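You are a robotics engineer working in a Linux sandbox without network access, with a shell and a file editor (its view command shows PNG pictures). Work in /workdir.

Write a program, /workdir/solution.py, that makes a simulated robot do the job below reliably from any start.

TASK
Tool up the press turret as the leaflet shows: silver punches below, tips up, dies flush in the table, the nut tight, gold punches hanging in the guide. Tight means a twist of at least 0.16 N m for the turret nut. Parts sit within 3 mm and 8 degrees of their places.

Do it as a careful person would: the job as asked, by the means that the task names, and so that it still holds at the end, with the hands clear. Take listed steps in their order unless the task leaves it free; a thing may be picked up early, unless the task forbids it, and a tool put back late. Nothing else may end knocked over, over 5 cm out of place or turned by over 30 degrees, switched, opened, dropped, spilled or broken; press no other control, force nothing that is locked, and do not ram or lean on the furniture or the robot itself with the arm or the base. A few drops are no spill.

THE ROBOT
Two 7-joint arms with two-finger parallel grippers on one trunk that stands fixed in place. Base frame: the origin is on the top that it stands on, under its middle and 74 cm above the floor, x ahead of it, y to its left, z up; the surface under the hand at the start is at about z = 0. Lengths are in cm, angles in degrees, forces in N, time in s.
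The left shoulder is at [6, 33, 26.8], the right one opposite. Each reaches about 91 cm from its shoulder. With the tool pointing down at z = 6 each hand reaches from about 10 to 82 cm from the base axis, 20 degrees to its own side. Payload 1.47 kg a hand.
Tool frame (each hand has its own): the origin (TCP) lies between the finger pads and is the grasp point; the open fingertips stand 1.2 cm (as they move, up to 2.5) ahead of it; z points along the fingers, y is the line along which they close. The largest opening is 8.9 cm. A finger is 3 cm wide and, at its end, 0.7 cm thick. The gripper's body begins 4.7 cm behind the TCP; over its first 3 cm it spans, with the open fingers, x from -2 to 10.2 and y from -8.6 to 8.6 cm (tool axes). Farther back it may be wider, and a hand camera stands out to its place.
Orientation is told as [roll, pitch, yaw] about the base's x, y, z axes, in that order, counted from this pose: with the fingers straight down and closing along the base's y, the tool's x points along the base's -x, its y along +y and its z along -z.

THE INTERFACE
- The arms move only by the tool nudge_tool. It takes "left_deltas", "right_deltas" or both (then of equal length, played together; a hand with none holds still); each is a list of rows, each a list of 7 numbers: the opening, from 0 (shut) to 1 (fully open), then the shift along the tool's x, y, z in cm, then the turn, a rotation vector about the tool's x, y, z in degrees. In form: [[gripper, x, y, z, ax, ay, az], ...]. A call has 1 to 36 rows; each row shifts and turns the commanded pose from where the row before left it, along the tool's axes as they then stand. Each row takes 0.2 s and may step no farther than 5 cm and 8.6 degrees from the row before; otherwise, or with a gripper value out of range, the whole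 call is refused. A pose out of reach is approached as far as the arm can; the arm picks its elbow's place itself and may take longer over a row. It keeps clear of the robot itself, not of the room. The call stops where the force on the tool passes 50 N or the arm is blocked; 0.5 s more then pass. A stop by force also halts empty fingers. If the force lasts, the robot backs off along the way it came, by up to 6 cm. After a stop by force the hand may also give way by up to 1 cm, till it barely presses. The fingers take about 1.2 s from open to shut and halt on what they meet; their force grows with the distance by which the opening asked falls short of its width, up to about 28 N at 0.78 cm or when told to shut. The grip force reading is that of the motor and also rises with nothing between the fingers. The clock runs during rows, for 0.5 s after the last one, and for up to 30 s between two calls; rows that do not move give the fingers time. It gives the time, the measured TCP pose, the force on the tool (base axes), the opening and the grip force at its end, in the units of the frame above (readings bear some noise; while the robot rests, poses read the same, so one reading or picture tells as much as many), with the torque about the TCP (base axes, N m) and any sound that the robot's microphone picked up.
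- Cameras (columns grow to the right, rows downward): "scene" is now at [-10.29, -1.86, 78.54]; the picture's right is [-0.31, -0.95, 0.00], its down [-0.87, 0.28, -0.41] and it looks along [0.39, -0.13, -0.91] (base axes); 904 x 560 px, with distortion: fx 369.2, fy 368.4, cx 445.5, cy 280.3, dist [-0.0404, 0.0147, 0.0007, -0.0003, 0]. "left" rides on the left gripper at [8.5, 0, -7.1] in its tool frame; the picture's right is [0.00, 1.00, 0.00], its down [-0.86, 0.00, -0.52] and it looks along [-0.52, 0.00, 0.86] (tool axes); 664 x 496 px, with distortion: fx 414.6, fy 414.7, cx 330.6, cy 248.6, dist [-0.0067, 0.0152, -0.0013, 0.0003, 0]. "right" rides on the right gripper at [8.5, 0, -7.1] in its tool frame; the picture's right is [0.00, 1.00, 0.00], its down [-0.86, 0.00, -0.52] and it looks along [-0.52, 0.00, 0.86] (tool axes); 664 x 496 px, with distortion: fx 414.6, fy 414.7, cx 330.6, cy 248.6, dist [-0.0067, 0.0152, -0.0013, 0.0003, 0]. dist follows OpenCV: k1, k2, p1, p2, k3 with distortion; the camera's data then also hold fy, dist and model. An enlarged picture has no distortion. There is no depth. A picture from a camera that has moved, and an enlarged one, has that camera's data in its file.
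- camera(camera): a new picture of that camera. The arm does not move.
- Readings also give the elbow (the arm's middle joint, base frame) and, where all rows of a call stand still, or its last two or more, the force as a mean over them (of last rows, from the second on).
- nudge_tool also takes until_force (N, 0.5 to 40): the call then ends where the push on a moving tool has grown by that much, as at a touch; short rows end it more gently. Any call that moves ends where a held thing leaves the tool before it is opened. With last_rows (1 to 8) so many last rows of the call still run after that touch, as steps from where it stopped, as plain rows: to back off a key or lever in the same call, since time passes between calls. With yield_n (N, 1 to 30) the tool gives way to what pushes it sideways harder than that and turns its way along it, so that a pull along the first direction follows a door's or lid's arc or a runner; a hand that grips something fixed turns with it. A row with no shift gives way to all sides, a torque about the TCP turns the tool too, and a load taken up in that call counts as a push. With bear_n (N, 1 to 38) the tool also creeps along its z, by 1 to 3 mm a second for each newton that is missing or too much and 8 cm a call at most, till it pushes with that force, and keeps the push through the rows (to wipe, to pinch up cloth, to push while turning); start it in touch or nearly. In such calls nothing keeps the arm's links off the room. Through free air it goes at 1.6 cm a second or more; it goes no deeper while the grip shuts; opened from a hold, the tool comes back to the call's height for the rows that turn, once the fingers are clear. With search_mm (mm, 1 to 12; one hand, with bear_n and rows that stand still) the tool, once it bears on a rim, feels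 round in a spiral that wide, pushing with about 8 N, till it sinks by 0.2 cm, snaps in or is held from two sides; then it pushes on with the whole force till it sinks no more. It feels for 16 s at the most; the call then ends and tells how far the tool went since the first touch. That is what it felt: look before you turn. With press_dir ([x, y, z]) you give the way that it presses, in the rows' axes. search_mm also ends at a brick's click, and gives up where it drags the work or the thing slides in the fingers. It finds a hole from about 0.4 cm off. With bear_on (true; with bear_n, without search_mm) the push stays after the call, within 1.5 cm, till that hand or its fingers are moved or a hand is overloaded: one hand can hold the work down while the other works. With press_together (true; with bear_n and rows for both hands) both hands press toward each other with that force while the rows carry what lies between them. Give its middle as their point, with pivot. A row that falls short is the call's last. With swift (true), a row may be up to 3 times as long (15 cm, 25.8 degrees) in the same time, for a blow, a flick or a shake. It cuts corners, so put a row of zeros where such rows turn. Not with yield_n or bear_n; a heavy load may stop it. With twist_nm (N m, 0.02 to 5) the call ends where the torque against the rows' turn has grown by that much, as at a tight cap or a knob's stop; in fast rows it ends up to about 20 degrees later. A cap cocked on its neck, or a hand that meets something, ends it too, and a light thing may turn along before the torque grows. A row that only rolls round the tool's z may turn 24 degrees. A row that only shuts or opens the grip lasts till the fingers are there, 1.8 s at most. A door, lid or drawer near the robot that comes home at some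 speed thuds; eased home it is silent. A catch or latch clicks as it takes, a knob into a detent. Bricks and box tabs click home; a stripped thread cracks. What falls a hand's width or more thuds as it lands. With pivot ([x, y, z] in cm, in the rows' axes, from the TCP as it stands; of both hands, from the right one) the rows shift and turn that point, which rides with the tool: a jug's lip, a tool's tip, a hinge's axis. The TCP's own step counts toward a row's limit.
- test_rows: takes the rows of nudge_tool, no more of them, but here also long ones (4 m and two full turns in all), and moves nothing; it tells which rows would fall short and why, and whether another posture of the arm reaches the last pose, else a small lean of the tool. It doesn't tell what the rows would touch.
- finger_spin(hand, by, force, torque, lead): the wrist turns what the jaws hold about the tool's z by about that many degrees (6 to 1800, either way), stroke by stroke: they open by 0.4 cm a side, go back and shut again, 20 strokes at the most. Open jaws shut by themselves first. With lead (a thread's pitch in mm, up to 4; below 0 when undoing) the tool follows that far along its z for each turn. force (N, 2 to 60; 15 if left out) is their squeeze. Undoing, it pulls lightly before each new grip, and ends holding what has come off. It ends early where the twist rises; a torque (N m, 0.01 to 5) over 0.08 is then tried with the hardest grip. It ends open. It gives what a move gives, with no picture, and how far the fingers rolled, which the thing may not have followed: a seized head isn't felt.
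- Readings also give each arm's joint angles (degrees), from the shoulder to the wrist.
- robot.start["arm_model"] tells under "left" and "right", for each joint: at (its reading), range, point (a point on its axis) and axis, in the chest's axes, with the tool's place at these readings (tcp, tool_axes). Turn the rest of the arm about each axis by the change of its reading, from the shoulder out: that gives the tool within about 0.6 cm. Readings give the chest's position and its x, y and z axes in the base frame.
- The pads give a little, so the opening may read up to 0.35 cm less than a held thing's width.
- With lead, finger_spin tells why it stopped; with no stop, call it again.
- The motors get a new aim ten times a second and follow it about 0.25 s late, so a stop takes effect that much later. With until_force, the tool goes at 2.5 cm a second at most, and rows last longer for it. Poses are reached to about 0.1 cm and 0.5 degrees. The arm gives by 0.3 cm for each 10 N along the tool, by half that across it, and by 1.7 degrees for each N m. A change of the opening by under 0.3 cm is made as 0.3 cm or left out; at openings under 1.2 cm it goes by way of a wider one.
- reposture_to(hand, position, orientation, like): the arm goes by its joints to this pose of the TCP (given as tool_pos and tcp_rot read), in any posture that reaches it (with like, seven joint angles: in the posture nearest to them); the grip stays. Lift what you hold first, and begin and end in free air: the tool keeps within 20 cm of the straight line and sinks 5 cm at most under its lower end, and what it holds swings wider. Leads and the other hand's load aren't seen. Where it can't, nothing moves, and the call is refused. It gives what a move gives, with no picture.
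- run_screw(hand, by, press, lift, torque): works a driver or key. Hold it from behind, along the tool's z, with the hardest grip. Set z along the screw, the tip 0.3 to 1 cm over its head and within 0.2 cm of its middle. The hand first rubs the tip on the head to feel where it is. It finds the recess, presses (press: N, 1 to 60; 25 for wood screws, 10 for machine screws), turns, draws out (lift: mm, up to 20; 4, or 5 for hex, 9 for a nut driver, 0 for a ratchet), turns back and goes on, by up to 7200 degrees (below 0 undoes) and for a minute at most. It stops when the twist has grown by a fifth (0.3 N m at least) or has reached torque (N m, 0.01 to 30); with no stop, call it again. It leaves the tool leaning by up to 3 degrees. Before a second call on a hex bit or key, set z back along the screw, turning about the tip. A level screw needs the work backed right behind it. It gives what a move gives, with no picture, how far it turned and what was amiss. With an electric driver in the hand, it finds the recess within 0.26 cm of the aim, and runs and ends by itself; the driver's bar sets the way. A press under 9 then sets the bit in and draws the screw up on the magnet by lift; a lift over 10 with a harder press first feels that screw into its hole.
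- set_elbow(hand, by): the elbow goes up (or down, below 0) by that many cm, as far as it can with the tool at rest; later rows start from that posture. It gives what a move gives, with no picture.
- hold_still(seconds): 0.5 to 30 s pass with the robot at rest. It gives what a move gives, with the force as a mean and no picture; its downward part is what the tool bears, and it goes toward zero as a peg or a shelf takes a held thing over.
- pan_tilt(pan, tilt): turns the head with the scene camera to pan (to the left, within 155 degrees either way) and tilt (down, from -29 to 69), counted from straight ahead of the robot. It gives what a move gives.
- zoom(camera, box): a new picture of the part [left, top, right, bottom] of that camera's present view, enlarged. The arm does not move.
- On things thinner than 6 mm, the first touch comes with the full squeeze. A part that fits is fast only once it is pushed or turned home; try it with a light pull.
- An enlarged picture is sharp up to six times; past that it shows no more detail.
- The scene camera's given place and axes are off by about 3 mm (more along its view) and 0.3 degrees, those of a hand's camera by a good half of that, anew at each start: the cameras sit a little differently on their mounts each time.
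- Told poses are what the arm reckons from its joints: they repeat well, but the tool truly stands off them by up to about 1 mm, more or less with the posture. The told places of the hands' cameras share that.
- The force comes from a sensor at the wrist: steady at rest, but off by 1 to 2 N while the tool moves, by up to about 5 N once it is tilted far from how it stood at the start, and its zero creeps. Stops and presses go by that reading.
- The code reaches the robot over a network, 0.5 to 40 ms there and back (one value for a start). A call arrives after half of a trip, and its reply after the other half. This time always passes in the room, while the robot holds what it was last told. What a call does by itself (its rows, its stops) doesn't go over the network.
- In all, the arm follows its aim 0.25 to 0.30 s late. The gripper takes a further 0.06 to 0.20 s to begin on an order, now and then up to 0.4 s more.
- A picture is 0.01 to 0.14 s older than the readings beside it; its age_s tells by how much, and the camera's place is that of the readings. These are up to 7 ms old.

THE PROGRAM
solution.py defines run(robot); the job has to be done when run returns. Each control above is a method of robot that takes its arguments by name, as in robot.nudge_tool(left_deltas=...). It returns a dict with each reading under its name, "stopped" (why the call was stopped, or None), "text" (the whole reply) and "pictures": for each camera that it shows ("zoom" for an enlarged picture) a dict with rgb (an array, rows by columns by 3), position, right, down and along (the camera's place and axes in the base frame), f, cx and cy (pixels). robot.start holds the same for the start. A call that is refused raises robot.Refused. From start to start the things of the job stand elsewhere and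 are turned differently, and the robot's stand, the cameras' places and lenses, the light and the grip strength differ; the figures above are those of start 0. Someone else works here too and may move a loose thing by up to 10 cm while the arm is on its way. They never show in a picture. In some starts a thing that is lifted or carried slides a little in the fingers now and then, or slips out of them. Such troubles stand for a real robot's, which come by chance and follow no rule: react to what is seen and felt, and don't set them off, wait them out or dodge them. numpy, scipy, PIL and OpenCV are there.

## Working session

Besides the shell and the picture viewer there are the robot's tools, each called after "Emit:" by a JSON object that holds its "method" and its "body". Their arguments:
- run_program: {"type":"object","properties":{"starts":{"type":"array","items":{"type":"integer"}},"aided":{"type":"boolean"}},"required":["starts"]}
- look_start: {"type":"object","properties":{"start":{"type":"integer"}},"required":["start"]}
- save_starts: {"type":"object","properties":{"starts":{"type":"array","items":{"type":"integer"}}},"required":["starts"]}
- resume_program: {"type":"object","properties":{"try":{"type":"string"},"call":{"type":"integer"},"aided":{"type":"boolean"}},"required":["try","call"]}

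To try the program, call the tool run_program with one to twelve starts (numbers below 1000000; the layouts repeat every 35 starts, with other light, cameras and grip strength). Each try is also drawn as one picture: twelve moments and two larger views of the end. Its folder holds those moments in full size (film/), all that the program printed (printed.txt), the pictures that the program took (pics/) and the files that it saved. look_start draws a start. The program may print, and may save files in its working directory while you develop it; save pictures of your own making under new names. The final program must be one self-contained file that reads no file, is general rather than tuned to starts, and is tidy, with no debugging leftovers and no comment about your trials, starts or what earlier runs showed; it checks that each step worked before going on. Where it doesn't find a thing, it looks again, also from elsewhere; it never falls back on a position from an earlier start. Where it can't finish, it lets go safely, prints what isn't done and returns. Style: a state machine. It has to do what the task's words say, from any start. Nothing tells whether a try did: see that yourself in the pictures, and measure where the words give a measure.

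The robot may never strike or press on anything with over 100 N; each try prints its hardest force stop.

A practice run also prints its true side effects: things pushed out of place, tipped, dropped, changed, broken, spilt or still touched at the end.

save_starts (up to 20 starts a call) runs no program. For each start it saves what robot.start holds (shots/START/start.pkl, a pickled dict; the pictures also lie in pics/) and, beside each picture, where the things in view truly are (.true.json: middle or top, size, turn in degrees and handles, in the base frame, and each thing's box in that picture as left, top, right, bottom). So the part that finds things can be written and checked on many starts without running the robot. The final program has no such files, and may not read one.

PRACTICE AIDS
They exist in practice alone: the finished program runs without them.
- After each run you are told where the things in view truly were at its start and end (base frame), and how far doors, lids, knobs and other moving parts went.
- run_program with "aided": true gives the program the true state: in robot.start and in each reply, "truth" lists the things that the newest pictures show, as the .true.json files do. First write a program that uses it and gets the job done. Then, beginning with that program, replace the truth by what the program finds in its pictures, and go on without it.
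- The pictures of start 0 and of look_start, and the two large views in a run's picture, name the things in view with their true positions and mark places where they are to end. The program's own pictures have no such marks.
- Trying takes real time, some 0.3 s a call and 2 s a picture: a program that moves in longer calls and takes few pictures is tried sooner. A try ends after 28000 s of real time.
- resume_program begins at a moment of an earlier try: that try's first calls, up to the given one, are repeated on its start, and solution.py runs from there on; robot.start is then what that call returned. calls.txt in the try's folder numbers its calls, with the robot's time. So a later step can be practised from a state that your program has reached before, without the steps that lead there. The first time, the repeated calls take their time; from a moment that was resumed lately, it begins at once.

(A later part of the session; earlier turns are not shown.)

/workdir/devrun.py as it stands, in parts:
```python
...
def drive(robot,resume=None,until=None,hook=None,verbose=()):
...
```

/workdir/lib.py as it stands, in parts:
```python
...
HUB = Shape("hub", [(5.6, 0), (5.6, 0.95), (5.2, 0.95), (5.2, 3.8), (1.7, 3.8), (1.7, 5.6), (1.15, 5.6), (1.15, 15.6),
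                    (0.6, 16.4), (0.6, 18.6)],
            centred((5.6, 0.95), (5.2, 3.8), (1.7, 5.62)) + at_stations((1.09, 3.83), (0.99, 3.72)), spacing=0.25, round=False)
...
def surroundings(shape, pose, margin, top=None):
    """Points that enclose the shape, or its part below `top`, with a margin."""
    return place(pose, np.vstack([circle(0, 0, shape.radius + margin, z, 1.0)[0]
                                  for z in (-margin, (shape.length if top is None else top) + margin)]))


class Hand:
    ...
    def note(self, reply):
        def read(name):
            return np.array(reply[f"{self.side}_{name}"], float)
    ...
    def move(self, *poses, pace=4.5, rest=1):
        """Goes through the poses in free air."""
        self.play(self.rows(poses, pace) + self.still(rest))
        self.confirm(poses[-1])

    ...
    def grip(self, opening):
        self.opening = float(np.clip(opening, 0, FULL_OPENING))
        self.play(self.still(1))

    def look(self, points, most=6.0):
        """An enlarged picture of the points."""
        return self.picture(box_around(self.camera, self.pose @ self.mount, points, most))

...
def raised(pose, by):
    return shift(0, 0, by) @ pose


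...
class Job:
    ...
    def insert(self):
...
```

```bash
cd /workdir && cat src/p9_plan.py src/pa_job.py
```

```text
# ---------------------------------------------------------------------------------------------------------------------
# Planning: how to take a part, and how to bring it to its seat or, for a better grip, to a free place
# ---------------------------------------------------------------------------------------------------------------------

@dataclass(eq=False)
class Kind:
    """Where the parts of one shape belong, and how they are held.  Heights count from a part's foot."""
    shape: Shape
    spots: list                                         # its places in the receiver's frame, seen from above
    receiver: Shape
    seat: float                                         # the height of its foot over the receiver's
    entry: float                                        # how far over its seat it meets the receiver
    width: float                                        # between the fingers
    band: tuple                                         # the stretch that has this width
    sunk: float                                         # up to here the receiver is in the fingers' way
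    depths: tuple                                       # how far down the fingers may reach, the best first
    slants: tuple                                       # the angles to the tool that suit the seat, the best first
    rights_itself: float = 0                            # from this lean it settles on its foot

    def drop(self, grip):
        """How far over its seat the part has to be let go from this grip (the tool's pose in its frame)."""
        tips = place(grip, [(x, 0, fingertip(self.width)) for x in (-1.5, 1.5)])
        return max(0.0, self.sunk + 0.12 - tips[:, 2].min())


MIDDLE = [np.zeros(3)]
LEAFLET_ORDER = [
    Kind(LOWER, STATIONS, HUB, 1.6, 2.2, 1.4, (1.35, 4.7), 2.2, (2.45, 1.5), (-25, -32, -18, -40)),
    Kind(TABLE, MIDDLE, HUB, 5.6, 13.0, 3.3, (3.0, 7.06), 3.0, (6.05, 5.3), (0,), 12),
    Kind(DIE, STATIONS, TABLE, 1.2, 1.8, 2.4, (0.08, 1.72), 1.8, (0.95, 0.3), (0, -8, 8), 25),
    Kind(GUIDE, MIDDLE, HUB, 12.8, 5.8, 3.3, (2.0, 3.46), 2.0, (2.25,), (0, -9, 9), 12),
    Kind(NUT, MIDDLE, HUB, 16.4, 2.2, 3.14, (0.55, 1.68), 0.0, (0.55, 0.2), (0,), 20),
    Kind(UPPER, STATIONS, GUIDE, -3.9, 5.9, 1.9, (5.95, 6.75), 5.9, (5.98, 5.4, 4.85), (0, -15, 15, -30, 30, -40))]
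KINDS = {kind.shape: kind for kind in LEAFLET_ORDER}
SPINS = [turn(Z, degrees) for degrees in range(0, 360, 15)]
MOST_DROP, MOST_TILT = 1.2, 62
RELEASE_GAP = 0.8                                       # by how much the fingers open to let go


@functools.lru_cache(maxsize=None)
def grips(kind, slant, depth):
    """Poses of the tool in the part's frame, the firmest first, with the fingers' corner that deep down on the part."""
    tip, options = fingertip(kind.width), []
    axis = np.outer(np.arange(kind.band[0] + 0.025, kind.band[1], 0.05), Z)
    grip = DOWN @ turn(Y, slant) @ shift(0, 0, -tip)
    grip = raised(grip, depth + 1.5 * abs(math.sin(math.radians(slant))))
    for sideways in np.arange(-2.4, 2.5, 0.15):
        x, _, z = place(inverse(shift(sideways, 0, 0) @ grip), axis).T
        touch = (np.abs(x) < 1.3) & (z < tip - 0.2 * abs(math.sin(math.radians(slant)))) & (z > tip - 3)
        if 0.05 * touch.sum() > 0.55:
            firmness = min(0.05 * touch.sum(), 2.0) - 0.3 * abs(x[touch].mean()) - 0.3 * max(0, z[touch].mean() - tip + 0.5)
            options.append((-firmness, shift(sideways, 0, 0) @ grip))
    return [grip for _, grip in easiest(options)]


def levelled(thing):
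    """The thing's pose, turned about its own axis till its y is level."""
    return placed(turn(Z, heading(thing.pose[:3, 2])) @ turn(Y, lean(thing.pose)), thing.pose[:3, 3])


def way_in(tool):
    """The direction from which the fingers come round a part: from above, but square to the line of their closing."""
    return unit(Z - tool[2, 1] * tool[:3, 1])


@dataclass
class Picking:
    thing: Thing
    hand: Hand
    tool: np.ndarray
    opening: float


class Planner:
    def __init__(self, rig):
        self.rig, self.room = rig, rig.room

    def with_postures(self, options, hands, obstacles, most):
        """Adds a hand and its effort to the options (effort, tool pose, ...), till each hand has enough of them."""
        found = []
        for hand in hands:
            reached = ((effort + self.rig.effort(hand, tool, obstacles), hand, tool, *rest) for effort, tool, *rest in easiest(options))
            found += itertools.islice((option for option in reached if option[0] < 25), most)
        return easiest(found)

    def pickings(self, thing, slant, depth):
        """(effort, picking) for the ways to take the thing with such a grip."""
        kind, obstacles, options = KINDS[thing.shape], self.room.obstacles(without=[thing]), []
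        for spin in SPINS:
            tools = [levelled(thing) @ spin @ grip for grip in grips(kind, slant, depth)]
            if not tools or angle_between(tools[0][:3, 2], -Z) > MOST_TILT or abs(tools[0][2, 1]) > 0.2:
                continue
            tool = next((tool for tool in tools if self.room.fingers_over_floor(tool, kind.width + 1.2) > 0.15), None)
            if tool is not None:
                options.append(min(((crowding(obstacles.to_gripper(tool, kind.width + gap)) + extra + 3 * abs(tool[2, 1]),
                                     tool, kind.width + gap) for gap, extra in ((2.0, 0), (1.1, 0.5))), key=lambda option: option[0]))
        return [(effort + 0.5 * (hand is not self.rig.working), Picking(thing, hand, tool, opening))
                for effort, hand, tool, opening in self.with_postures(options, self.rig.hands, obstacles, 10)]

    def receiver(self, kind):
        return next(thing for thing in (self.room.hub, *self.room.fitted) if thing.shape is kind.receiver)

    def free_spots(self, kind):
        pose = self.receiver(kind).pose
        return [spot for spot in kind.spots if not any(
            thing.shape is kind.shape and flat_distance(thing.middle, place(pose, spot)) < 1.5 for thing in self.room.fitted)]

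    def seatings(self, kind, grip, hands):
        """(effort, hand, tool pose, seat in the receiver's frame) for the ways to seat a part that is held with this grip."""
        if kind.drop(grip) > MOST_DROP:
            return []
        obstacles, options = self.room.obstacles(), []
        for spot, spin in itertools.product(self.free_spots(kind), SPINS if kind.shape.round else
                                            [turn(Z, 72 * k) for k in range(5)]):
            seat = shift(spot + kind.seat * Z) @ spin
            tool = self.receiver(kind).pose @ seat @ shift(0, 0, kind.drop(grip)) @ grip
            options.append((crowding(obstacles.to_gripper(raised(tool, 0.5), kind.width + RELEASE_GAP)), tool, seat))
        return self.with_postures(options, hands, obstacles, 16)

    def free_places(self, without=()):
        """Places on the floor with room all round, the best first."""
        places = floor_places(self.room, 3.0)
        beyond = self.room.beyond_mat(places)
        places = places[(beyond < -3.5) | ((beyond > 4) & (beyond < 9) & (np.abs(places[:, 0] - self.room.mat.pose[0, 3]) < 10))]
        points = self.room.obstacles(without).points[::3, :2]
        room = np.array([np.linalg.norm(points - spot[:2], axis=1).min() for spot in places])
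        merit = np.minimum(room, 9) - 2 * (places[:, 2] < MAT_TOP) - 0.04 * np.abs(places[:, 1])
        return [places[k] for k in np.argsort(-merit) if room[k] > 3]

    def settings(self, kind, grip, hand, tilts, without=()):
        """Yields (tool pose, the part's pose) for ways to set a held part down, leaning by one of the tilts."""
        obstacles = self.room.obstacles(without)
        for spot in self.free_places(without)[:14]:
            options = []
            for tilt, spin in itertools.product(tilts, SPINS[::2]):
                pose = shift(spot) @ spin @ resting(kind.shape, tilt, 0)
                pose = min((pose @ roll for roll in ([np.eye(4)] if tilt == 0 else levelling(grip))), key=lambda p: (p @ grip)[2, 2])
                tool = pose @ grip
                if angle_between(tool[:3, 2], -Z) <= MOST_TILT + 4 and self.room.fingers_over_floor(tool, kind.width + 1.2) > 0.08:
                    gap = min(obstacles.to_gripper(tool, kind.width + 1.2), obstacles.to_part(kind.shape, pose) - 1)
                    options.append((crowding(gap - 0.5) + 0.02 * (tilt if tilt < 45 else 0), tool, pose))
            for effort, _, tool, pose in self.with_postures(options, [hand], obstacles, 12):
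                if effort < 4:
                    yield tool, pose

    def direct(self, things):
        """(effort, picking) for the ways to take one of these like things straight to a seat."""
        kind, options = KINDS[things[0].shape], []
        for rank, (depth, slant) in enumerate(itertools.product(kind.depths, kind.slants)):
            if options and options[0][0] < 0.7 * rank + 2.5 or not grips(kind, slant, depth):
                continue
            seatings = functools.cache(lambda hand: self.seatings(kind, grips(kind, slant, depth)[0], [hand]))
            if kind.drop(grips(kind, slant, depth)[0]) <= MOST_DROP and (kind.shape is not TABLE or rank == 0):
                options = easiest(options + [(effort + 0.7 * rank + 0.3 * seatings(picking.hand)[0][0], picking) for thing in things
                                             for effort, picking in self.pickings(thing, slant, depth) if seatings(picking.hand)])
        return options

    def any_pickings(self, thing):
        """(effort, picking) for the ways to take the thing with any grip, the more upright the hand the better."""
        kind, options = KINDS[thing.shape], []
        for depth, slant in itertools.product(kind.depths, sorted({*kind.slants, *range(-120, 121, 15)})):
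            options += [(effort + angle_between(picking.tool[:3, 2], -Z) / 40, picking)
                        for effort, picking in self.pickings(thing, slant, depth)[:2]]
        return easiest(options)

    def standing_tilts(self, kind):
        return sorted({0, kind.rights_itself / 2, kind.rights_itself}) if kind.shape is not UPPER else []

    def detours(self, thing, depth=2):
        """Yields (picking, tilts) for ways to put the thing down, leaning by one of the tilts, where it is better to take."""
        kind, options = KINDS[thing.shape], self.any_pickings(thing)
        for tilts in (self.standing_tilts(kind), [lying_tilt(kind)])[:depth]:
            for _, picking in options[:14]:
                if next(self.stagings(kind, inverse(levelled(thing)) @ picking.tool, picking.hand, tilts, [thing]), None):
                    yield picking, tilts

    def stagings(self, kind, grip, hand, tilts, without=()):
        """Yields those settings from which the part can be taken on to its seat."""
        loose = self.room.loose
        for tool, pose in itertools.islice(self.settings(kind, grip, hand, tilts, without), 40):
            standing = lean(pose) < 45
            thing = Thing(kind.shape, placed(aligned(pose, Z), (*pose[:2, 3], self.room.floor(pose[:3, 3]))) if standing else pose)
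            self.room.loose = [other for other in loose if other not in without]
            try:
                onward = self.direct([thing])
                good = onward and onward[0][0] < 12 or not standing and next(self.detours(thing, 1), None)
            finally:
                self.room.loose = loose
            if good:
                yield tool, pose


def lying_tilt(kind):
    return {LOWER: 94, UPPER: 86}.get(kind.shape, 90)


def levelling(grip):
    """The two turns of a part about its axis that bring the fingers' line of closing along its y."""
    return [turn(Z, degrees - heading(grip[:3, 1])) for degrees in (90, -90)]


# ---------------------------------------------------------------------------------------------------------------------
# The job, as a state machine: each state is a method that returns the next one
# ---------------------------------------------------------------------------------------------------------------------

MOST_SETBACKS = 14
THREAD_PITCH = 1.75                                     # mm
TIGHT = 0.3                                             # N m, with a reserve over the 0.16 that are asked for


def between_fingers(pose):
    """A part's pose in the tool's frame, once the fingers have shut and pushed it to their middle."""
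    pose = aligned(pose, unit(pose[:3, 2] * (1, 0, 1)))
    return placed(pose, pose[:3, 3] * (1, 0, 1))


class Job:
    def __init__(self, robot):
        self.robot, self.rig = robot, Rig(robot)
        self.room, self.planner = self.rig.room, Planner(self.rig)
        self.plans = []                                 # (picking, tilts to set the part down with, or None to seat it)
        self.held = None                                # the part in the hand, with its pose in the tool's frame
        self.tilts = self.seat = None
        self.calibrated, self.nut_tight = [], False
        self.surveys = self.setbacks = 0

    @property
    def hand(self):
        return self.rig.working

    def to_fit(self):
        """How many parts of each shape are not in the turret yet, in the leaflet's order."""
        return collections.Counter({kind.shape: len(kind.spots) for kind in LEAFLET_ORDER}) - collections.Counter(
            thing.shape for thing in self.room.fitted)

    def step(self, state):
        try:
            return state()
        except (Setback, self.robot.Refused) as setback:
            print(f"{state.__name__}: {setback}")
            self.setbacks += 1
            return None if state == self.give_up else self.recover if self.setbacks <= MOST_SETBACKS else self.give_up

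    # ----- getting to know the room

    def prepare(self):
        self.rig.unfold()
        find_fixtures(self.rig, (0, -15, 15)[self.setbacks % 3])
        return self.calibrate

    def calibrate(self):
        for hand in self.rig.hands[::-1]:
            if hand not in self.calibrated:
                calibrate(self.rig, hand, not self.calibrated)
                self.calibrated.append(hand)
        return self.search

    def search(self):
        views = survey(self.rig, self.surveys)
        self.surveys += 1
        self.room.loose = []
        for shape, count in spot_parts(self.rig, views, self.to_fit()).items():
            print(f"search: {count} {shape.name} not seen")
        return self.choose

    # ----- one part after the other

    def choose(self):
        shape = next(iter(self.to_fit()), None)
        if shape is None:
            return self.inspect
        things = [thing for thing in self.room.loose if thing.shape is shape]
        if not things:
            raise Setback(f"no {shape.name} is to be seen")
        self.plans = [(picking, None) for _, picking in self.planner.direct(things)[:8]]
        if not self.plans:
            self.plans = list(itertools.islice(itertools.chain.from_iterable(map(self.planner.detours, things)), 3))
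        if not self.plans:
            raise Setback(f"there is no room to take a {shape.name}")
        return self.fetch

    def fetch(self):
        for picking, self.tilts in self.plans:
            thing, hand, tool = picking.thing, picking.hand, picking.tool
            top = place(thing.pose, thing.shape.skin)[:, 2].max()
            lift = way_in(tool) * max(6.0, top + 1.5 - place(tool, hand_boxes(2.0)[2])[:, 2].min())
            self.rig.use(hand)
            hand.opening = picking.opening
            with contextlib.suppress(NoWay):
                self.rig.travel(hand, shift(lift) @ tool, onward=[tool])
                break
        else:
            raise Setback(f"no hand gets to the {thing.shape.name}")
        tool = self.sight(thing) @ tool
        hand.settle(shift(lift * 0.9) @ tool, np.zeros(3))
        if hand.feel(tool, 6, pace=0.5):
            raise Setback(f"the fingers met something on their way to the {thing.shape.name}")
        hand.settle(tool, np.zeros(3))
        hand.grip(0)
        if abs(hand.width - KINDS[thing.shape].width + 0.1) > 0.3:
            hand.grip(picking.opening)
            raise Setback(f"the fingers missed the {thing.shape.name}")
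        self.room.loose.remove(thing)
        self.held = Thing(thing.shape, between_fingers(inverse(hand.pose) @ levelled_like(thing, hand.pose)))
        hand.move(raised(hand.pose, 1.5), pace=0.6, rest=0)
        return self.carry if self.tilts is None else self.set_aside

    def sight(self, thing):
        """Looks at the thing under the hand; corrects its pose, and gives the move from the old to the new one."""
        views = [self.hand.look(surroundings(thing.shape, thing.pose, 1.2))]
        upright = lean(thing.pose) < 3
        prior = aligned(thing.pose, Z) if upright else thing.pose
        if upright and abs(self.room.height_over_floor(thing.shape, prior)) < 0.25:
            prior = raised(prior, -self.room.height_over_floor(thing.shape, prior))
        prior = snap(thing.shape, [prior], views, grid(0.6, 0.6, 0.06), 0.06)
        seen = fit(thing.shape, prior, views, (0.1, 0.1, 0.01, 0.1, 0.1, 2) if upright else (0.05, 0.05, 0.05, 1, 1, 2))
        if seen.score < 0.3:
            raise Setback(f"the {thing.shape.name} is no longer where it was")
        move, thing.pose = shift(Thing(thing.shape, seen.pose).middle - thing.middle), seen.pose
        return move

    def carry(self):
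        kind, hand = KINDS[self.held.shape], self.hand
        grip = inverse(self.held.pose)
        for _, _, tool, self.seat in self.planner.seatings(kind, grip, [hand])[:8]:
            with contextlib.suppress(NoWay):
                self.rig.travel(hand, raised(tool, kind.entry - kind.drop(grip) + 1.6), self.held, onward=[tool])
                return self.insert
        self.tilts = self.planner.standing_tilts(kind) or [lying_tilt(kind)]
        return self.set_aside

    def line_up(self):
        """Looks at the held part and its receiver; gives the part's pose in its seat."""
        kind, hand, held = KINDS[self.held.shape], self.hand, self.held
        receiver = self.planner.receiver(kind)
        pose = hand.pose @ held.pose
        mouth = place(receiver.pose @ self.seat, kind.entry * Z)
        points = np.vstack([surroundings(held.shape, pose, 0.8), mouth + 2.5 * np.vstack([np.eye(3), -np.eye(3)])])
        views = [hand.look(points)]
        seen = fit(held.shape, pose, views, (0.05, 0.05, 0.1, 0.5, 0.5, 1), reaches=(0.2, 0.12, 0.08, 0.05, 0.03, 0.02, 0.02))
        if seen.score < 0.25:
            raise Setback(f"the {held.shape.name} does not sit in the fingers as it should")
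        held.pose = inverse(hand.pose) @ seen.pose
        if kind.shape.round and kind.spots is STATIONS:
            return fit(receiver.shape, receiver.pose, views, (0.08, 0.08, 0.02, 0.05, 0.05, 0.3)).pose @ self.seat
        return receiver.pose @ self.seat

    def insert(self):
        kind, hand = KINDS[self.held.shape], self.hand
        seat = self.line_up()
        grip = inverse(self.held.pose)
        drop, foot = kind.drop(grip), self.held.pose[:3, 3]

        def height():
            return (hand.pose @ self.held.pose)[2, 3] - seat[2, 3]

        hand.settle(raised(seat, kind.entry + 0.4) @ grip, foot)
        if kind.entry > 3:
            hand.feel(raised(seat, 1.0) @ grip, 12, pace=0.4)
        if not hand.stopped:
            hand.feel(raised(seat, drop or -0.15) @ grip, 8, pace=0.15)
        if kind.shape is NUT:
            return self.tighten
        if height() > drop + 0.25:
            hand.play(hand.still(4), bear_n=12, search_mm=3)
        if height() > drop + 0.25:
            raise Setback(f"the {kind.shape.name} does not go in")
        self.let_go(Thing(kind.shape, seat), self.room.fitted)
        return self.check

    def let_go(self, thing, among):
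        self.hand.grip(KINDS[thing.shape].width + RELEASE_GAP)
        self.held = None
        among.append(thing)
        self.hand.move(shift(2.5 * way_in(self.hand.pose)) @ self.hand.pose, raised(self.hand.pose, 6), pace=1.2)

    def tighten(self):
        hand = self.hand
        for _ in range(5):
            reply = hand.note(self.robot.finger_spin(hand=hand.side, by=1800, lead=THREAD_PITCH, torque=TIGHT))
            if "tight" in reply["text"] or "twist" in reply["text"]:
                break
        self.nut_tight = True
        self.let_go(Thing(NUT, self.room.hub.pose @ self.seat), self.room.fitted)
        return self.check

    def check(self):
        thing = self.room.fitted[-1]
        views = [self.hand.look(surroundings(thing.shape, thing.pose, 1.0))]
        seen = fit(thing.shape, thing.pose, views, (0.03, 0.03, 0.3, 0.3, 0.3, 2), reaches=(0.2, 0.12, 0.08, 0.05, 0.03, 0.02))
        if not thing.shape.round:
            thing.pose = thing.pose @ turn(Z, turn_of(inverse(thing.pose) @ seen.pose)[2])
        return self.choose

    def set_aside(self):
        kind, hand = KINDS[self.held.shape], self.hand
        for tool, pose in itertools.islice(self.planner.stagings(kind, inverse(self.held.pose), hand, self.tilts), 6):
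            with contextlib.suppress(NoWay):
                self.rig.travel(hand, raised(tool, 2.0), self.held, onward=[tool])
                hand.feel(raised(tool, -0.05), 5, pace=0.15)
                self.let_go(Thing(kind.shape, pose), [])
                found = examine(self.rig, Thing(kind.shape, pose).middle, [kind.shape])
                if found is None:
                    raise Setback(f"the {kind.shape.name} did not stay where it was put")
                self.room.loose.append(found)
                return self.choose
        raise Setback(f"there is no place to put the {kind.shape.name} down")

    # ----- the end, and troubles

    def inspect(self):
        self.rig.use(None)
        return None

    def recover(self):
        return None

    def give_up(self):
        return None


def levelled_like(thing, tool):
    """The thing's pose; a round one is turned about its axis till its y lies along the fingers' line of closing."""
    if not thing.shape.round:
        return thing.pose
    return thing.pose @ turn(Z, heading((inverse(thing.pose) @ tool)[:3, 1]) - 90)


def run(robot):
    job = Job(robot)
    state = job.prepare
    while state:
        state = job.step(state)
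```

```bash
cd /workdir && cat devrun.py devh.py devv.py solution.py build.sh lst.py; ls runs; ls runs/017_start1; python3 lst.py 1
```

```text
"""dev driver: logs, pickles the job after each state (state_CALLS.pkl), can resume"""
import sys; sys.path.insert(0,'/workdir')
from devh import *
import lib, glob, os, traceback
from lib import *
def save(job,state,robot):
    pickle.dump((job,state.__name__ if state else None,robot.n),open(f'state_{robot.n:04d}.pkl','wb'))
def attach(job,robot):
    job.robot=job.rig.robot=robot
    for h in job.rig.hands: h.robot=robot
def drive(robot,resume=None,until=None,hook=None,verbose=()):
    out=sys.stdout; quiet(); robot=Counted(robot); t0=time.time(); hooks()
    if resume:
        job,name,robot.n=pickle.load(open(resume,'rb')); attach(job,robot); state=getattr(job,name)
    else:
        job=Job(robot); state=job.prepare
    if hook: state=hook(job,state) or state
    try:
        while state:
            robot.verbose=state.__name__ in verbose
            print(f'== [{robot.n}] t={robot.clock:.0f} real={time.time()-t0:.0f} {state.__name__}',job.held.shape.name if job.held else '',job.hand.side if job.hand else '')
            name=state.__name__; sb=job.setbacks
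            state=job.step(state)
            if name=='search': print('\n'.join(f'     {t.shape.name} {t.middle} lean {lean(t.pose):.0f}' for t in job.room.loose))
            if name=='choose' and job.plans:
                p=job.plans[0][0]; print('     plan',p.thing.shape.name,p.thing.middle,p.hand.side,'yaw %.0f lean %.0f'%(attitude(p.tool)[0],np.linalg.norm(attitude(p.tool)[1])),p.opening,job.plans[0][1])
            save(job,state,robot)
            if until and until(job,state): break
    except Exception:
        traceback.print_exc(file=sys.stdout); print('CRASH',traceback.format_exc()[-300:],file=out)
    print(f'left: {dict((s.name,c) for s,c in job.to_fit().items())} setbacks {job.setbacks} real {time.time()-t0:.0f}',file=out)
def hooks():
    f0=lib.fit
    def f(shape,pose,views,*a,**k):
        r=f0(shape,pose,views,*a,**k)
        if sys._getframe(1).f_code.co_name not in ('sightings','register'):
            print(f'      fit {sys._getframe(1).f_code.co_name} {shape.name}: {r.pose[:3,3]} lean {lean(r.pose):.1f} yaw {heading(r.pose[:3,0]):.1f} score {r.score:.2f}/{r.core:.2f} moved {r.pose[:3,3]-pose[:3,3]} {turn_of(r.pose@inverse(pose))}')
        return r
    lib.fit=f
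    def wrapm(name):
        m0=getattr(Hand,name)
        def m(h,*a,**k):
            r=m0(h,*a,**k); e=h.pose[:3,3]-a[0][:3,3] if name!='grip' else ''
            print(f'      {name} [{h.robot.n}] at {h.pose[:3,3]} err {e} F {h.force} T {h.torque} w {h.width} {h.stopped or ""}'); return r
        setattr(Hand,name,m)
    for n in ('feel','settle','grip'): wrapm(n)
    e0=lib.examine
    def ex(rig,point,shapes):
        r=e0(rig,point,shapes); print('      examine',point,'->',r and (r.shape.name,r.middle,round(lean(r.pose)))); return r
    lib.examine=ex
"""dev hooks: logging of fits / calls, pickling"""
import sys; sys.path.insert(0,'/workdir')
import lib, pickle, time, numpy as np
np.set_printoptions(precision=2,suppress=True,linewidth=200)
class Counted:
    def __init__(s,robot,n=0): s.r=robot; s.n=n; s.clock=0; s.Refused=robot.Refused; s.start=robot.start; s.verbose=False
    def __getattr__(s,k):
        if k.startswith('__') or k=='r': raise AttributeError(k)
        f=getattr(s.r,k)
        def g(**a):
            r=f(**a); s.n+=1; s.clock=r.get('clock',s.clock)
            if k=='test_rows' and 'fall short' in r['text']: print(f'   [{s.n}] test:',r['text'][:300])
            if k!='test_rows':
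                odd=[l for l in r['text'].split('\n') if any(w in l for w in ('reach','stopped','sound','heard','thud','click','rolled','search','went'))]
                if odd: print(f'   [{s.n}] {k}:',odd)
            if s.verbose: print(r['text'])
            return r
        return g
    def __getstate__(s): return dict(n=s.n,clock=s.clock)
    def __setstate__(s,d): s.__dict__.update(d)
def pack(v):
    import cv2
    return dict(cam=v.camera.name,png=cv2.imencode('.png',v.rgb)[1],told=v.told,f=v.f,centre=v.centre,depth=v.depth)
def unpack(d,cams):
    import cv2
    t=d['told']; v=lib.View(cams[d['cam']],dict(rgb=cv2.imdecode(d['png'],1),position=t[:3,3],right=t[:3,0],down=t[:3,1],along=t[:3,2],f=d['f'],cx=d['centre'][0],cy=d['centre'][1]))
    v.depth=d['depth']; return v
def log_fits():
    f0=lib.fit
    def f(shape,pose,views,*a,**k):
        r=f0(shape,pose,views,*a,**k)
        print(f'      fit {shape.name}: {r.pose[:3,3]} lean {lib.lean(r.pose):.1f} yaw {lib.heading(r.pose[:3,0]):.1f} score {r.score:.2f} moved {r.pose[:3,3]-pose[:3,3]}')
        return r
    lib.fit=f
def quiet():
    sys.stdout=open('log.txt','w',buffering=1)

def _by_name(s):
    for k,v in vars(lib).items():
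        if v is s: return (_get,(k,))
def _get(k): return getattr(lib,k)
lib.Shape.__reduce__=_by_name
import json,cv2,numpy as np,glob
def loadpic(f):
    c=json.load(open(f.replace('.png','.json'))); c={k:(np.array(v) if isinstance(v,list) else v) for k,v in c.items()}
    c['rgb']=cv2.imread(f)[...,::-1].copy(); return c
def overlay(view,items,crop=None,scale=1.0,pad=15):
    im=cv2.resize(view.rgb,None,fx=scale,fy=scale,interpolation=cv2.INTER_CUBIC); allp=[]
    for it in items:
        shape,pose=it[:2]
        pts,uv,depth,n=view.drawn(shape,pose,shape.spacing); sh=view.shows(uv,depth)
        if sh.sum()<2: continue
        uv=uv[sh];n=n[sh]; off,sure=view.nearest_edges(uv,n,max(1,0.02*view.f/np.median(depth)))
        allp.append(uv)
        for p,s in zip(uv,sure):
            col=it[2] if len(it)>2 else ((0,255,0) if s>.4 else (255,0,0))
            cv2.circle(im,tuple(np.round(((p+.5)*scale-.5)*16).astype(int)),12,col,-1,cv2.LINE_AA,4)
    if crop and allp:
        a=np.vstack(allp)*scale; lo=np.maximum(a.min(0)-pad,0).astype(int); hi=(a.max(0)+pad).astype(int); im=im[lo[1]:hi[1],lo[0]:hi[0]]
    return im
def tile(ims,out='/workdir/tmp/a.png',width=1900):
    rows=[[]];w=0
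    for i in ims:
        if w+i.shape[1]>width and rows[-1]: rows.append([]);w=0
        rows[-1].append(i);w+=i.shape[1]+3
    R=[]
    for r in rows:
        h=max(i.shape[0] for i in r); R.append(np.hstack([np.pad(i,((0,h-i.shape[0]+3),(0,3),(0,0))) for i in r]))
    W=max(r.shape[1] for r in R); cv2.imwrite(out,np.vstack([np.pad(r,((0,0),(0,W-r.shape[1]),(0,0))) for r in R])[...,::-1])
import sys; sys.path.insert(0,'/workdir')
from devrun import *
def run(robot): drive(robot,verbose=('tighten',))
#!/bin/sh
cd /workdir; cat src/p*.py > lib.py
import json,pickle,sys
for s in map(int,sys.argv[1:]):
    T={}
    for c in ('scene','left','right'):
        for t in json.load(open(f'shots/{s}/pics/000_{c}.true.json'))['things']:
            if 'centre' not in t or 'size' not in t: print('ODD',t); continue
            T[(t['name'],tuple(t['centre']))]=t
    st=pickle.load(open(f'shots/{s}/start.pkl','rb'))
    print('==',s,st['left_tool_pos'],st['right_tool_pos'],st['head pan, tilt'],st['chest position'], len(T))
    for k in sorted(T):
        t=T[k]; print('  ',t['name'],t['centre'],t['yaw'],t['tilt'],t['foot_top_z'],{a:b for a,b in t.items() if a not in('name','centre','size','yaw','tilt','foot_top_z','box')} or '')
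003_start1
004_start0
005_start0
006_start0
007_start0
008_start1
009_start0
010_start0
011_start0
012_start0
013_start0
014_start25
014_start5
015_start0
015_start13
015_start17
015_start22
015_start28
015_start4
016_start0
016_start11
016_start12
016_start13
016_start14
016_start15
016_start22
016_start24
016_start28
016_start33
016_start4
016_start5
017_start1
calls.txt
film
film.png
log.txt
pics
printed.txt
solution.py
state_0007.pkl
state_0045.pkl
state_0111.pkl
state_0127.pkl
state_0129.pkl
state_0136.pkl
== 1 [46.14, -3.01, 32.83] [40.47, -49.7, 29.89] [-19.9, 62.8] [-0.01, 0.01, 26.8] 16
   die table [37.4, -26.5, 4.4] -90.0 0 [0.8, 8.0] 
   lower punch [20.9, 18.5, 4.2] 63.0 0 [0.8, 7.6] 
   lower punch [31.4, 5.3, 4.2] 77.0 0 [0.8, 7.6] 
   lower punch [33.7, -1.6, 4.2] -142.0 0 [0.8, 7.6] 
   lower punch [34.4, -9.1, 4.2] 5.0 0 [0.8, 7.6] 
   lower punch [36.9, 12.8, 4.2] -108.0 0 [0.8, 7.6] 
   punch guide [37.4, -40.2, 2.6] -90.0 0 [0.8, 4.4] 
   turret die [19.0, 12.2, 1.7] -175.0 0 [0.8, 2.6] 
   turret die [25.5, 6.0, 1.7] -38.0 0 [0.8, 2.6] 
   turret die [41.7, -3.7, 1.7] -11.0 0 [0.8, 2.6] 
   turret die [43.8, -13.7, 1.4] -59.0 29 [-0.2, 3.0] 
   turret die [43.9, -8.4, 1.4] -25.0 28 [-0.2, 2.9] 
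   upper punch [19.2, -36.3, 4.2] 101.0 0 [0.8, 7.6] 
   upper punch [20.9, -25.1, 4.2] 171.0 0 [0.8, 7.6] 
   upper punch [25.2, -24.7, 4.2] 155.0 0 [0.8, 7.6] 
   upper punch [34.0, -17.0, 4.2] 89.0 0 [0.8, 7.6] 
```

```bash
cd /workdir && cat runs/017_start1/log.txt | tail -70; cat runs/017_start1/printed.txt | tail -20; tail -12 runs/017_start1/calls.txt; cat shots/1/pics/000_scene.true.json | head -c 2500
```

```text
== [0] t=0 real=0 prepare  
      fit find_fixtures mat: [ 29.51 -13.42   0.81] lean 0.0 yaw -0.2 score 0.48/0.00 moved [0.11 0.18 0.01] [-0.  -0.  -0.2]
      fit find_fixtures leaflet: [ 48.23 -17.99   0.02] lean 0.0 yaw -0.1 score 0.67/0.09 moved [ 0.11 -0.29  0.01] [-0.   -0.    0.12]
      fit find_fixtures hub: [ 25.43 -13.56   0.57] lean 0.1 yaw -90.2 score 0.84/0.00 moved [ 0.16 -0.14 -0.24] [-0.03  0.09 -0.  ]
== [7] t=10 real=16 calibrate  
      fit calibrate hub: [ 25.39 -12.95   0.8 ] lean 0.3 yaw -90.0 score 0.67/0.00 moved [-0.04  0.01  0.  ] [0.25 0.15 0.25]
      fit calibrate hub: [ 25.47 -12.94   0.8 ] lean 0.2 yaw -90.1 score 0.70/0.00 moved [-0.07  0.01  0.  ] [ 0.17  0.16 -0.14]
== [45] t=66 real=72 search  left
      fit survey leaflet: [ 48.21 -18.29   0.04] lean 0.0 yaw 0.1 score 0.69/0.59 moved [-0.02 -0.3   0.02] [0.   0.   0.16]
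      examine [31.31  5.33  4.3 ] -> ('lower punch', array([31.29,  5.35,  4.31]), 0)
      examine [43.76 -8.37  1.45] -> ('die', array([43.76, -8.34,  1.41]), 28)
      examine [ 43.72 -13.65   1.43] -> ('die', array([ 43.74, -13.61,   1.4 ]), 29)
     punch guide [ 37.26 -40.17   2.68] lean 0
     lower punch [33.6  -1.57  4.31] lean 0
     die table [ 37.29 -26.47   4.44] lean 0
     upper punch [ 19.06 -36.27   4.2 ] lean 0
     upper punch [ 20.8  -25.04   4.24] lean 0
     upper punch [ 33.89 -16.98   4.21] lean 0
     lower punch [34.3  -9.07  4.32] lean 0
     upper punch [ 25.09 -24.67   4.25] lean 0
     die [41.62 -3.68  1.74] lean 1
     die [18.92 12.24  1.74] lean 1
     nut [ 38.4  -12.97   1.77] lean 0
     lower punch [36.83 12.81  4.3 ] lean 0
     lower punch [20.83 18.54  4.26] lean 0
     die [25.42  6.05  1.77] lean 0
     upper punch [ 28.47 -40.93   4.26] lean 0
     lower punch [31.29  5.35  4.31] lean 0
     die [43.76 -8.34  1.41] lean 28
     die [ 43.74 -13.61   1.4 ] lean 29
== [111] t=171 real=211 choose  right
     plan lower punch [36.83 12.81  4.3 ] left yaw -158 lean 25 3.4 None
== [111] t=171 real=212 fetch  right
      fit sight lower punch: [36.82 12.81  0.8 ] lean 0.0 yaw 0.0 score 0.61/0.59 moved [-0.03 -0.01  0.  ] [ 0.04  0.   -0.  ]
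      settle [120] at [36.76 12.81 11.54] err [-0.06  0.01 -0.02] F [-0.7 -0.3  0.1] T [ 0.03 -0.1   0.  ] w 3.43 
      feel [121] at [36.89 12.93  6.18] err [0.07 0.13 0.02] F [-0.6 -0.4  0.1] T [ 0.05 -0.09 -0.01] w 3.43 
      settle [125] at [36.8  12.79  6.12] err [-0.02 -0.01 -0.04] F [-0.8 -0.2  0.1] T [ 0.02 -0.12  0.  ] w 3.43 
      grip [126] at [36.81 12.8   6.21] err  F [-0.8 -0.3  0.2] T [ 0.05 -0.13 -0.01] w 1.35 
== [127] t=194 real=238 carry lower punch left
== [129] t=202 real=248 insert lower punch left
      fit line_up lower punch: [ 25.44 -16.68   6.19] lean 0.2 yaw 90.2 score 0.50/0.81 moved [0.05 0.03 0.07] [-0.11 -0.26 -0.  ]
      fit line_up hub: [ 25.41 -12.88   0.92] lean 0.0 yaw -90.1 score 0.61/0.00 moved [0.02 0.06 0.12] [ 0.03  0.   -0.14]
      settle [134] at [ 25.32 -16.64  10.44] err [-0.05  0.01 -0.02] F [-0.3  0.4 -0.9] T [-0.04 -0.04 -0.02] w 1.35 
   [135] nudge_tool: ["stopped in row 19 (left hand): the force on the tool changed by as much as was asked; the commanded pose now lies on the row's line, as far along as the tool got"]
      feel [135] at [ 25.39 -16.71   8.32] err [ 0.02 -0.06  0.61] F [ 0.5 -0.6  0.3] T [-0.06 -0.08 -0.04] w 1.35 stopped in row 19 (left hand): the force on the tool changed by as much as was asked; the commanded pose now lies on the row's line, as far along as the tool got
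   [136] nudge_tool: ['the left tool went since the first touch: [-0.01, -0.13, -0.1]', 'stopped in row 4 (left hand): it sank and bears again, or is held from two sides; the commanded pose is now the measured one']
insert: the lower punch does not go in
== [136] t=220 real=324 recover lower punch left
left: {'lower punch': 5, 'die table': 1, 'die': 5, 'punch guide': 1, 'nut': 1, 'upper punch': 5} setbacks 1 real 324
125 192.0 s nudge_tool
126 193.4 s nudge_tool
127 194.5 s nudge_tool
128 194.9 s test_rows
129 201.6 s nudge_tool
130 201.6 s zoom
131 202.8 s nudge_tool
132 203.8 s nudge_tool
133 204.7 s nudge_tool
134 205.7 s nudge_tool
135 210.1 s nudge_tool
136 220.2 s nudge_tool
{"time_s": 0.0, "things": [{"name": "die table", "centre": [37.4, -26.5, 4.4], "size": [10.4, 10.4, 7.2], "yaw": -90.0, "tilt": 0, "foot_top_z": [0.8, 8.0], "box": [455, 204, 503, 250]}, {"name": "punch guide", "centre": [37.4, -40.2, 2.6], "size": [10.4, 10.4, 3.6], "yaw": -90.0, "tilt": 0, "foot_top_z": [0.8, 4.4], "box": [511, 191, 555, 233]}, {"name": "lower punch", "centre": [34.4, -9.1, 4.2], "size": [1.9, 1.9, 6.8], "yaw": 5.0, "tilt": 0, "foot_top_z": [0.8, 7.6], "box": [402, 246, 413, 268]}, {"name": "turret die", "centre": [43.8, -13.7, 1.4], "size": [2.4, 2.4, 1.8], "yaw": -59.0, "tilt": 29, "foot_top_z": [-0.2, 3.0], "box": [408, 216, 420, 228]}, {"name": "upper punch", "centre": [25.2, -24.7, 4.2], "size": [1.9, 1.9, 6.8], "yaw": 155.0, "tilt": 0, "foot_top_z": [0.8, 7.6], "box": [489, 258, 500, 279]}, {"name": "lower punch", "centre": [33.7, -1.6, 4.2], "size": [1.9, 1.9, 6.8], "yaw": -142.0, "tilt": 0, "foot_top_z": [0.8, 7.6], "box": [367, 259, 379, 281]}, {"name": "turret die", "centre": [25.5, 6.0, 1.7], "size": [2.4, 2.4, 1.8], "yaw": -38.0, "tilt": 0, "foot_top_z": [0.8, 2.6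], "box": [341, 314, 355, 328]}, {"name": "upper punch", "centre": [19.2, -36.3, 4.2], "size": [1.9, 1.9, 6.8], "yaw": 101.0, "tilt": 0, "foot_top_z": [0.8, 7.6], "box": [552, 277, 560, 287]}, {"name": "lower punch", "centre": [31.4, 5.3, 4.2], "size": [1.9, 1.9, 6.8], "yaw": 77.0, "tilt": 0, "foot_top_z": [0.8, 7.6], "box": [336, 279, 350, 300]}, {"name": "turret die", "centre": [19.0, 12.2, 1.7], "size": [2.4, 2.4, 1.8], "yaw": -175.0, "tilt": 0, "foot_top_z": [0.8, 2.6], "box": [316, 354, 331, 368]}, {"name": "upper punch", "centre": [20.9, -25.1, 4.2], "size": [1.9, 1.9, 6.8], "yaw": 171.0, "tilt": 0, "foot_top_z": [0.8, 7.6], "box": [499, 275, 510, 296]}, {"name": "lower punch", "centre": [36.9, 12.8, 4.2], "size": [1.9, 1.9, 6.8], "yaw": -108.0, "tilt": 0, "foot_top_z": [0.8, 7.6], "box": [292, 268, 309, 289]}, {"name": "turret die", "centre": [41.7, -3.7, 1.7], "size": [2.4, 2.4, 1.8], "yaw": -11.0, "tilt": 0, "foot_top_z": [0.8, 2.6], "box": [368, 235, 380, 248]}, {"name": "upper punch", "centre": [34.0, -17.0, 4.2], "size": [1.9, 1.9, 6.8], "yaw": 89.0, "tilt": 0, "foot_top_z": [0.8, 7.6], "box": [439, 234, 448, 256]}, {"name": "lower punch", "centre": [20.9, 18.5, 4.2], "size": [1.9, 1.9, 6.8], "yaw": 63.0, "tilt": 0, "foot_top_z": [0.8, 7.6], "box": [276, 351, 295, 369]}, {"name": "turret die", "centre": [43.9, -8.4, 1.4], "size": [2.4, 2.4, 1.8], "yaw": -
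```

View /workdir/runs/017_start1/film.png

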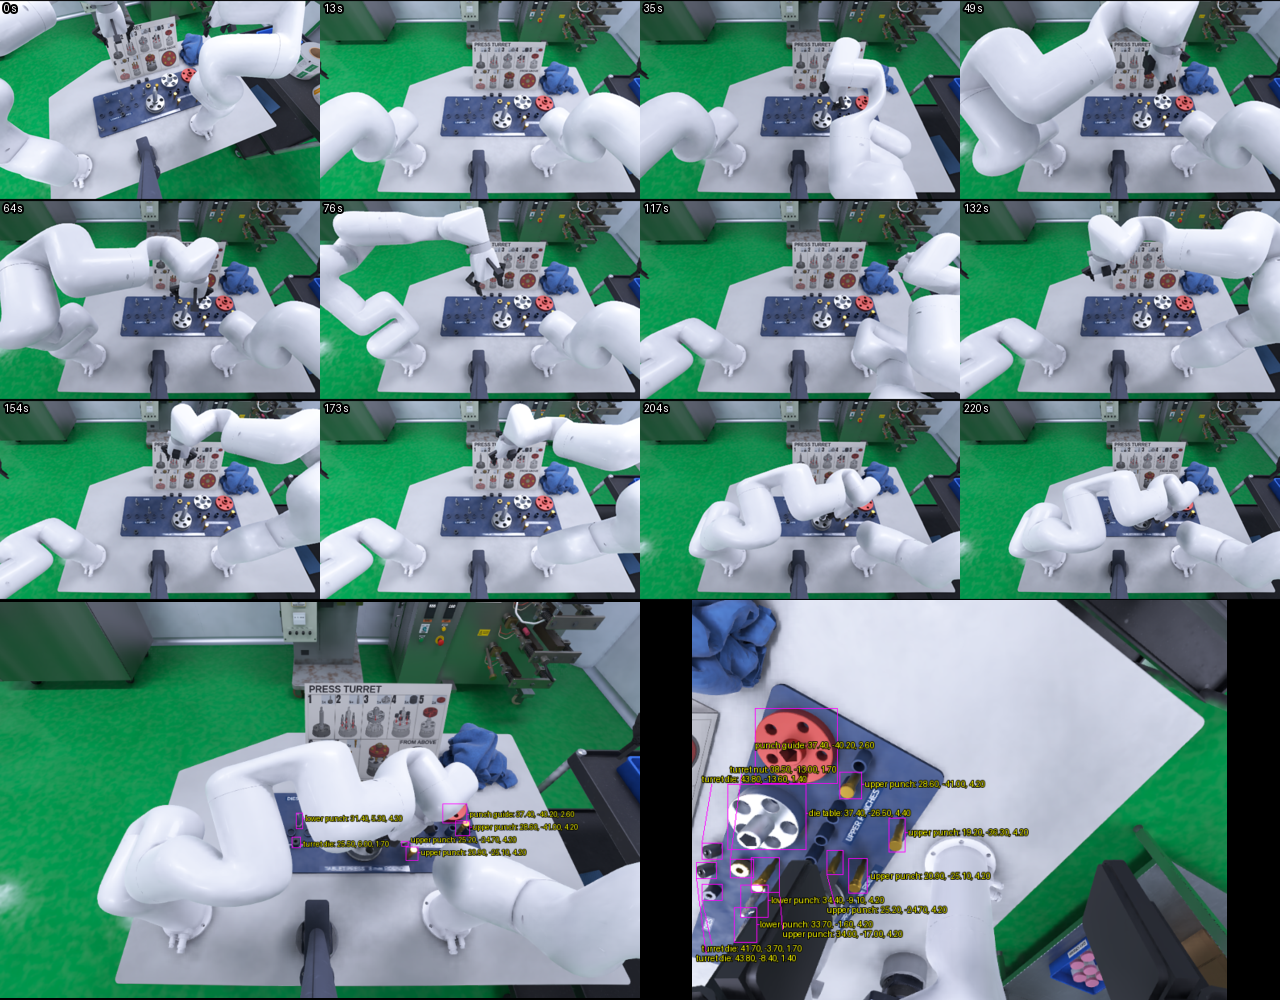

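```bash
cd /workdir && cat > solution.py <<'EOF'
import sys; sys.path.insert(0,'/workdir')
from devrun import *
def hook(job,state):
    h=job.hand
    h.note(job.robot.start)
    print(h.pose)
    h.grip(2.2)
    h.move(raised(h.pose,7),pace=1.0)
    v=h.look(surroundings(HUB,job.room.hub.pose,1,top=9))
    return None
def run(robot): drive(robot,resume='/workdir/runs/017_start1/state_0136.pkl',hook=hook,until=lambda j,s:True)
EOF
```

```text
(no output)
```

Emit:
{"method": "resume_program", "body": {"try": "017_start1", "call": 136}}

```text
start 1: the program crashed; ended at 220 s after 0 calls; force stops 0; side effects: tur hub is still touched; tur low3 is still touched; picture: runs/018_start1/film.png
truly, at the start (base frame, cm): die table middle [37.4, -26.5, 4.4], turned -90.0 degrees; punch guide middle [37.4, -40.2, 2.6], turned -90.0 degrees; lower punch middle [34.4, -9.1, 4.2], turned 5.0 degrees; turret die middle [43.8, -13.7, 1.4], turned -59.0 degrees; upper punch middle [25.2, -24.7, 4.2], turned 155.0 degrees; lower punch middle [33.7, -1.6, 4.2], turned -142.0 degrees; turret die middle [25.5, 6.0, 1.7], turned -38.0 degrees; upper punch middle [19.2, -36.3, 4.2], turned 101.0 degrees; lower punch middle [31.4, 5.3, 4.2], turned 77.0 degrees; turret die middle [19.0, 12.2, 1.7], turned -175.0 degrees; upper punch middle [20.9, -25.1, 4.2], turned 171.0 degrees; lower punch middle [36.9, 12.8, 4.2], turned -108.0 degrees; turret die middle [41.7, -3.7, 1.7], turned -11.0 degrees; upper punch middle [34.0, -17.0, 4.2], turned 89.0 degrees; lower punch middle [20.9, 18.5, 4.2], turned 63.0 degrees; turret die middle [43.9, -8.4, 1.4], turned -25.0 degrees
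truly, at the end (base frame, cm): die table middle [37.4, -26.5, 4.4], turned -90.0 degrees; punch guide middle [37.4, -40.2, 2.6], turned -90.0 degrees; lower punch middle [34.4, -9.1, 4.2], turned 5.0 degrees; turret die middle [43.8, -13.6, 1.4], turned -60.0 degrees; upper punch middle [25.2, -24.7, 4.2], turned 155.0 degrees; lower punch middle [33.7, -1.6, 4.2], turned -142.0 degrees; turret die middle [25.5, 6.0, 1.7], turned -38.0 degrees; upper punch middle [19.2, -36.3, 4.2], turned 100.0 degrees; lower punch middle [31.4, 5.3, 4.2], turned 76.0 degrees; upper punch middle [20.9, -25.1, 4.2], turned 171.0 degrees; lower punch middle [25.5, -16.7, 6.2], turned 138.0 degrees; turret die middle [41.7, -3.7, 1.7], turned -11.0 degrees; upper punch middle [34.0, -17.0, 4.2], turned 89.0 degrees; turret die middle [43.8, -8.4, 1.4], turned -25.0 degrees; upper punch middle [28.6, -41.0, 4.2], turned 14.0 degrees; turret nut middle [38.5, -13.0, 1.7], turned -90.0 degrees
Traceback (most recent call last):
  File "solution.py", line 11, in run
    def run(robot): drive(robot,resume='/workdir/runs/017_start1/state_0136.pkl',hook=hook,until=lambda j,s:True)
                    ~~~~~^^^^^^^^^^^^^^^^^^^^^^^^^^^^^^^^^^^^^^^^^^^^^^^^^^^^^^^^^^^^^^^^^^^^^^^^^^^^^^^^^^^^^^^^
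  File "/workdir/devrun.py", line 14, in drive
    job,name,robot.n=pickle.load(open(resume,'rb')); attach(job,robot); state=getattr(job,name)
                                                                              ~~~~~~~^^^^^^^^^^
TypeError: attribute name must be string, not 'NoneType'
```

```bash
cd /workdir && python3 - <<'EOF'
s=open('devrun.py').read()
s=s.replace("state=getattr(job,name)\n","state=getattr(job,name) if name else None\n        for h in job.rig.hands: h.note(robot.start) if f'{h.side}_tool_pos' in robot.start else None\n")
open('devrun.py','w').write(s)
EOF
cat > solution.py <<'EOF'
import sys; sys.path.insert(0,'/workdir')
from devrun import *
def hook(job,state):
    h=job.hand
    print(h.pose)
    h.grip(2.2)
    h.move(raised(h.pose,7),pace=1.0)
    v=h.look(surroundings(HUB,job.room.hub.pose,1,top=9))
    r=job.robot.hold_still(seconds=0.5)
    print(r.get('truth'))
    return None
def run(robot): drive(robot,resume='/workdir/runs/017_start1/state_0136.pkl',hook=hook,until=lambda j,s:True)
EOF
```

```text
(no output)
```

Emit:
{"method": "resume_program", "body": {"try": "017_start1", "call": 136, "aided": true}}

```text
start 1: the program ran to its end; ended at 225 s after 4 calls; force stops 0; side effects: none; picture: runs/019_start1/film.png
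truly, at the start (base frame, cm): die table middle [37.4, -26.5, 4.4], turned -90.0 degrees; punch guide middle [37.4, -40.2, 2.6], turned -90.0 degrees; lower punch middle [34.4, -9.1, 4.2], turned 5.0 degrees; turret die middle [43.8, -13.7, 1.4], turned -59.0 degrees; upper punch middle [25.2, -24.7, 4.2], turned 155.0 degrees; lower punch middle [33.7, -1.6, 4.2], turned -142.0 degrees; turret die middle [25.5, 6.0, 1.7], turned -38.0 degrees; upper punch middle [19.2, -36.3, 4.2], turned 101.0 degrees; lower punch middle [31.4, 5.3, 4.2], turned 77.0 degrees; turret die middle [19.0, 12.2, 1.7], turned -175.0 degrees; upper punch middle [20.9, -25.1, 4.2], turned 171.0 degrees; lower punch middle [36.9, 12.8, 4.2], turned -108.0 degrees; turret die middle [41.7, -3.7, 1.7], turned -11.0 degrees; upper punch middle [34.0, -17.0, 4.2], turned 89.0 degrees; lower punch middle [20.9, 18.5, 4.2], turned 63.0 degrees; turret die middle [43.9, -8.4, 1.4], turned -25.0 degrees
truly, at the end (base frame, cm): die table middle [37.4, -26.5, 4.4], turned -90.0 degrees; punch guide middle [37.4, -40.2, 2.6], turned -90.0 degrees; lower punch middle [34.4, -9.1, 4.2], turned 5.0 degrees; turret die middle [43.8, -13.6, 1.4], turned -60.0 degrees; upper punch middle [25.2, -24.7, 4.2], turned 155.0 degrees; lower punch middle [33.7, -1.6, 4.2], turned -142.0 degrees; turret die middle [25.5, 6.0, 1.7], turned -38.0 degrees; upper punch middle [19.2, -36.3, 4.2], turned 100.0 degrees; lower punch middle [31.4, 5.3, 4.2], turned 76.0 degrees; turret die middle [19.0, 12.2, 1.7], turned -175.0 degrees; upper punch middle [20.9, -25.1, 4.2], turned 171.0 degrees; lower punch middle [25.5, -16.7, 5.8], turned 134.0 degrees; turret die middle [41.7, -3.7, 1.7], turned -11.0 degrees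; upper punch middle [34.0, -17.0, 4.2], turned 89.0 degrees; turret die middle [43.8, -8.4, 1.4], turned -25.0 degrees; upper punch middle [28.6, -41.0, 4.2], turned 14.0 degrees
left: {'lower punch': 5, 'die table': 1, 'die': 5, 'punch guide': 1, 'nut': 1, 'upper punch': 5} setbacks 1 real 8
```

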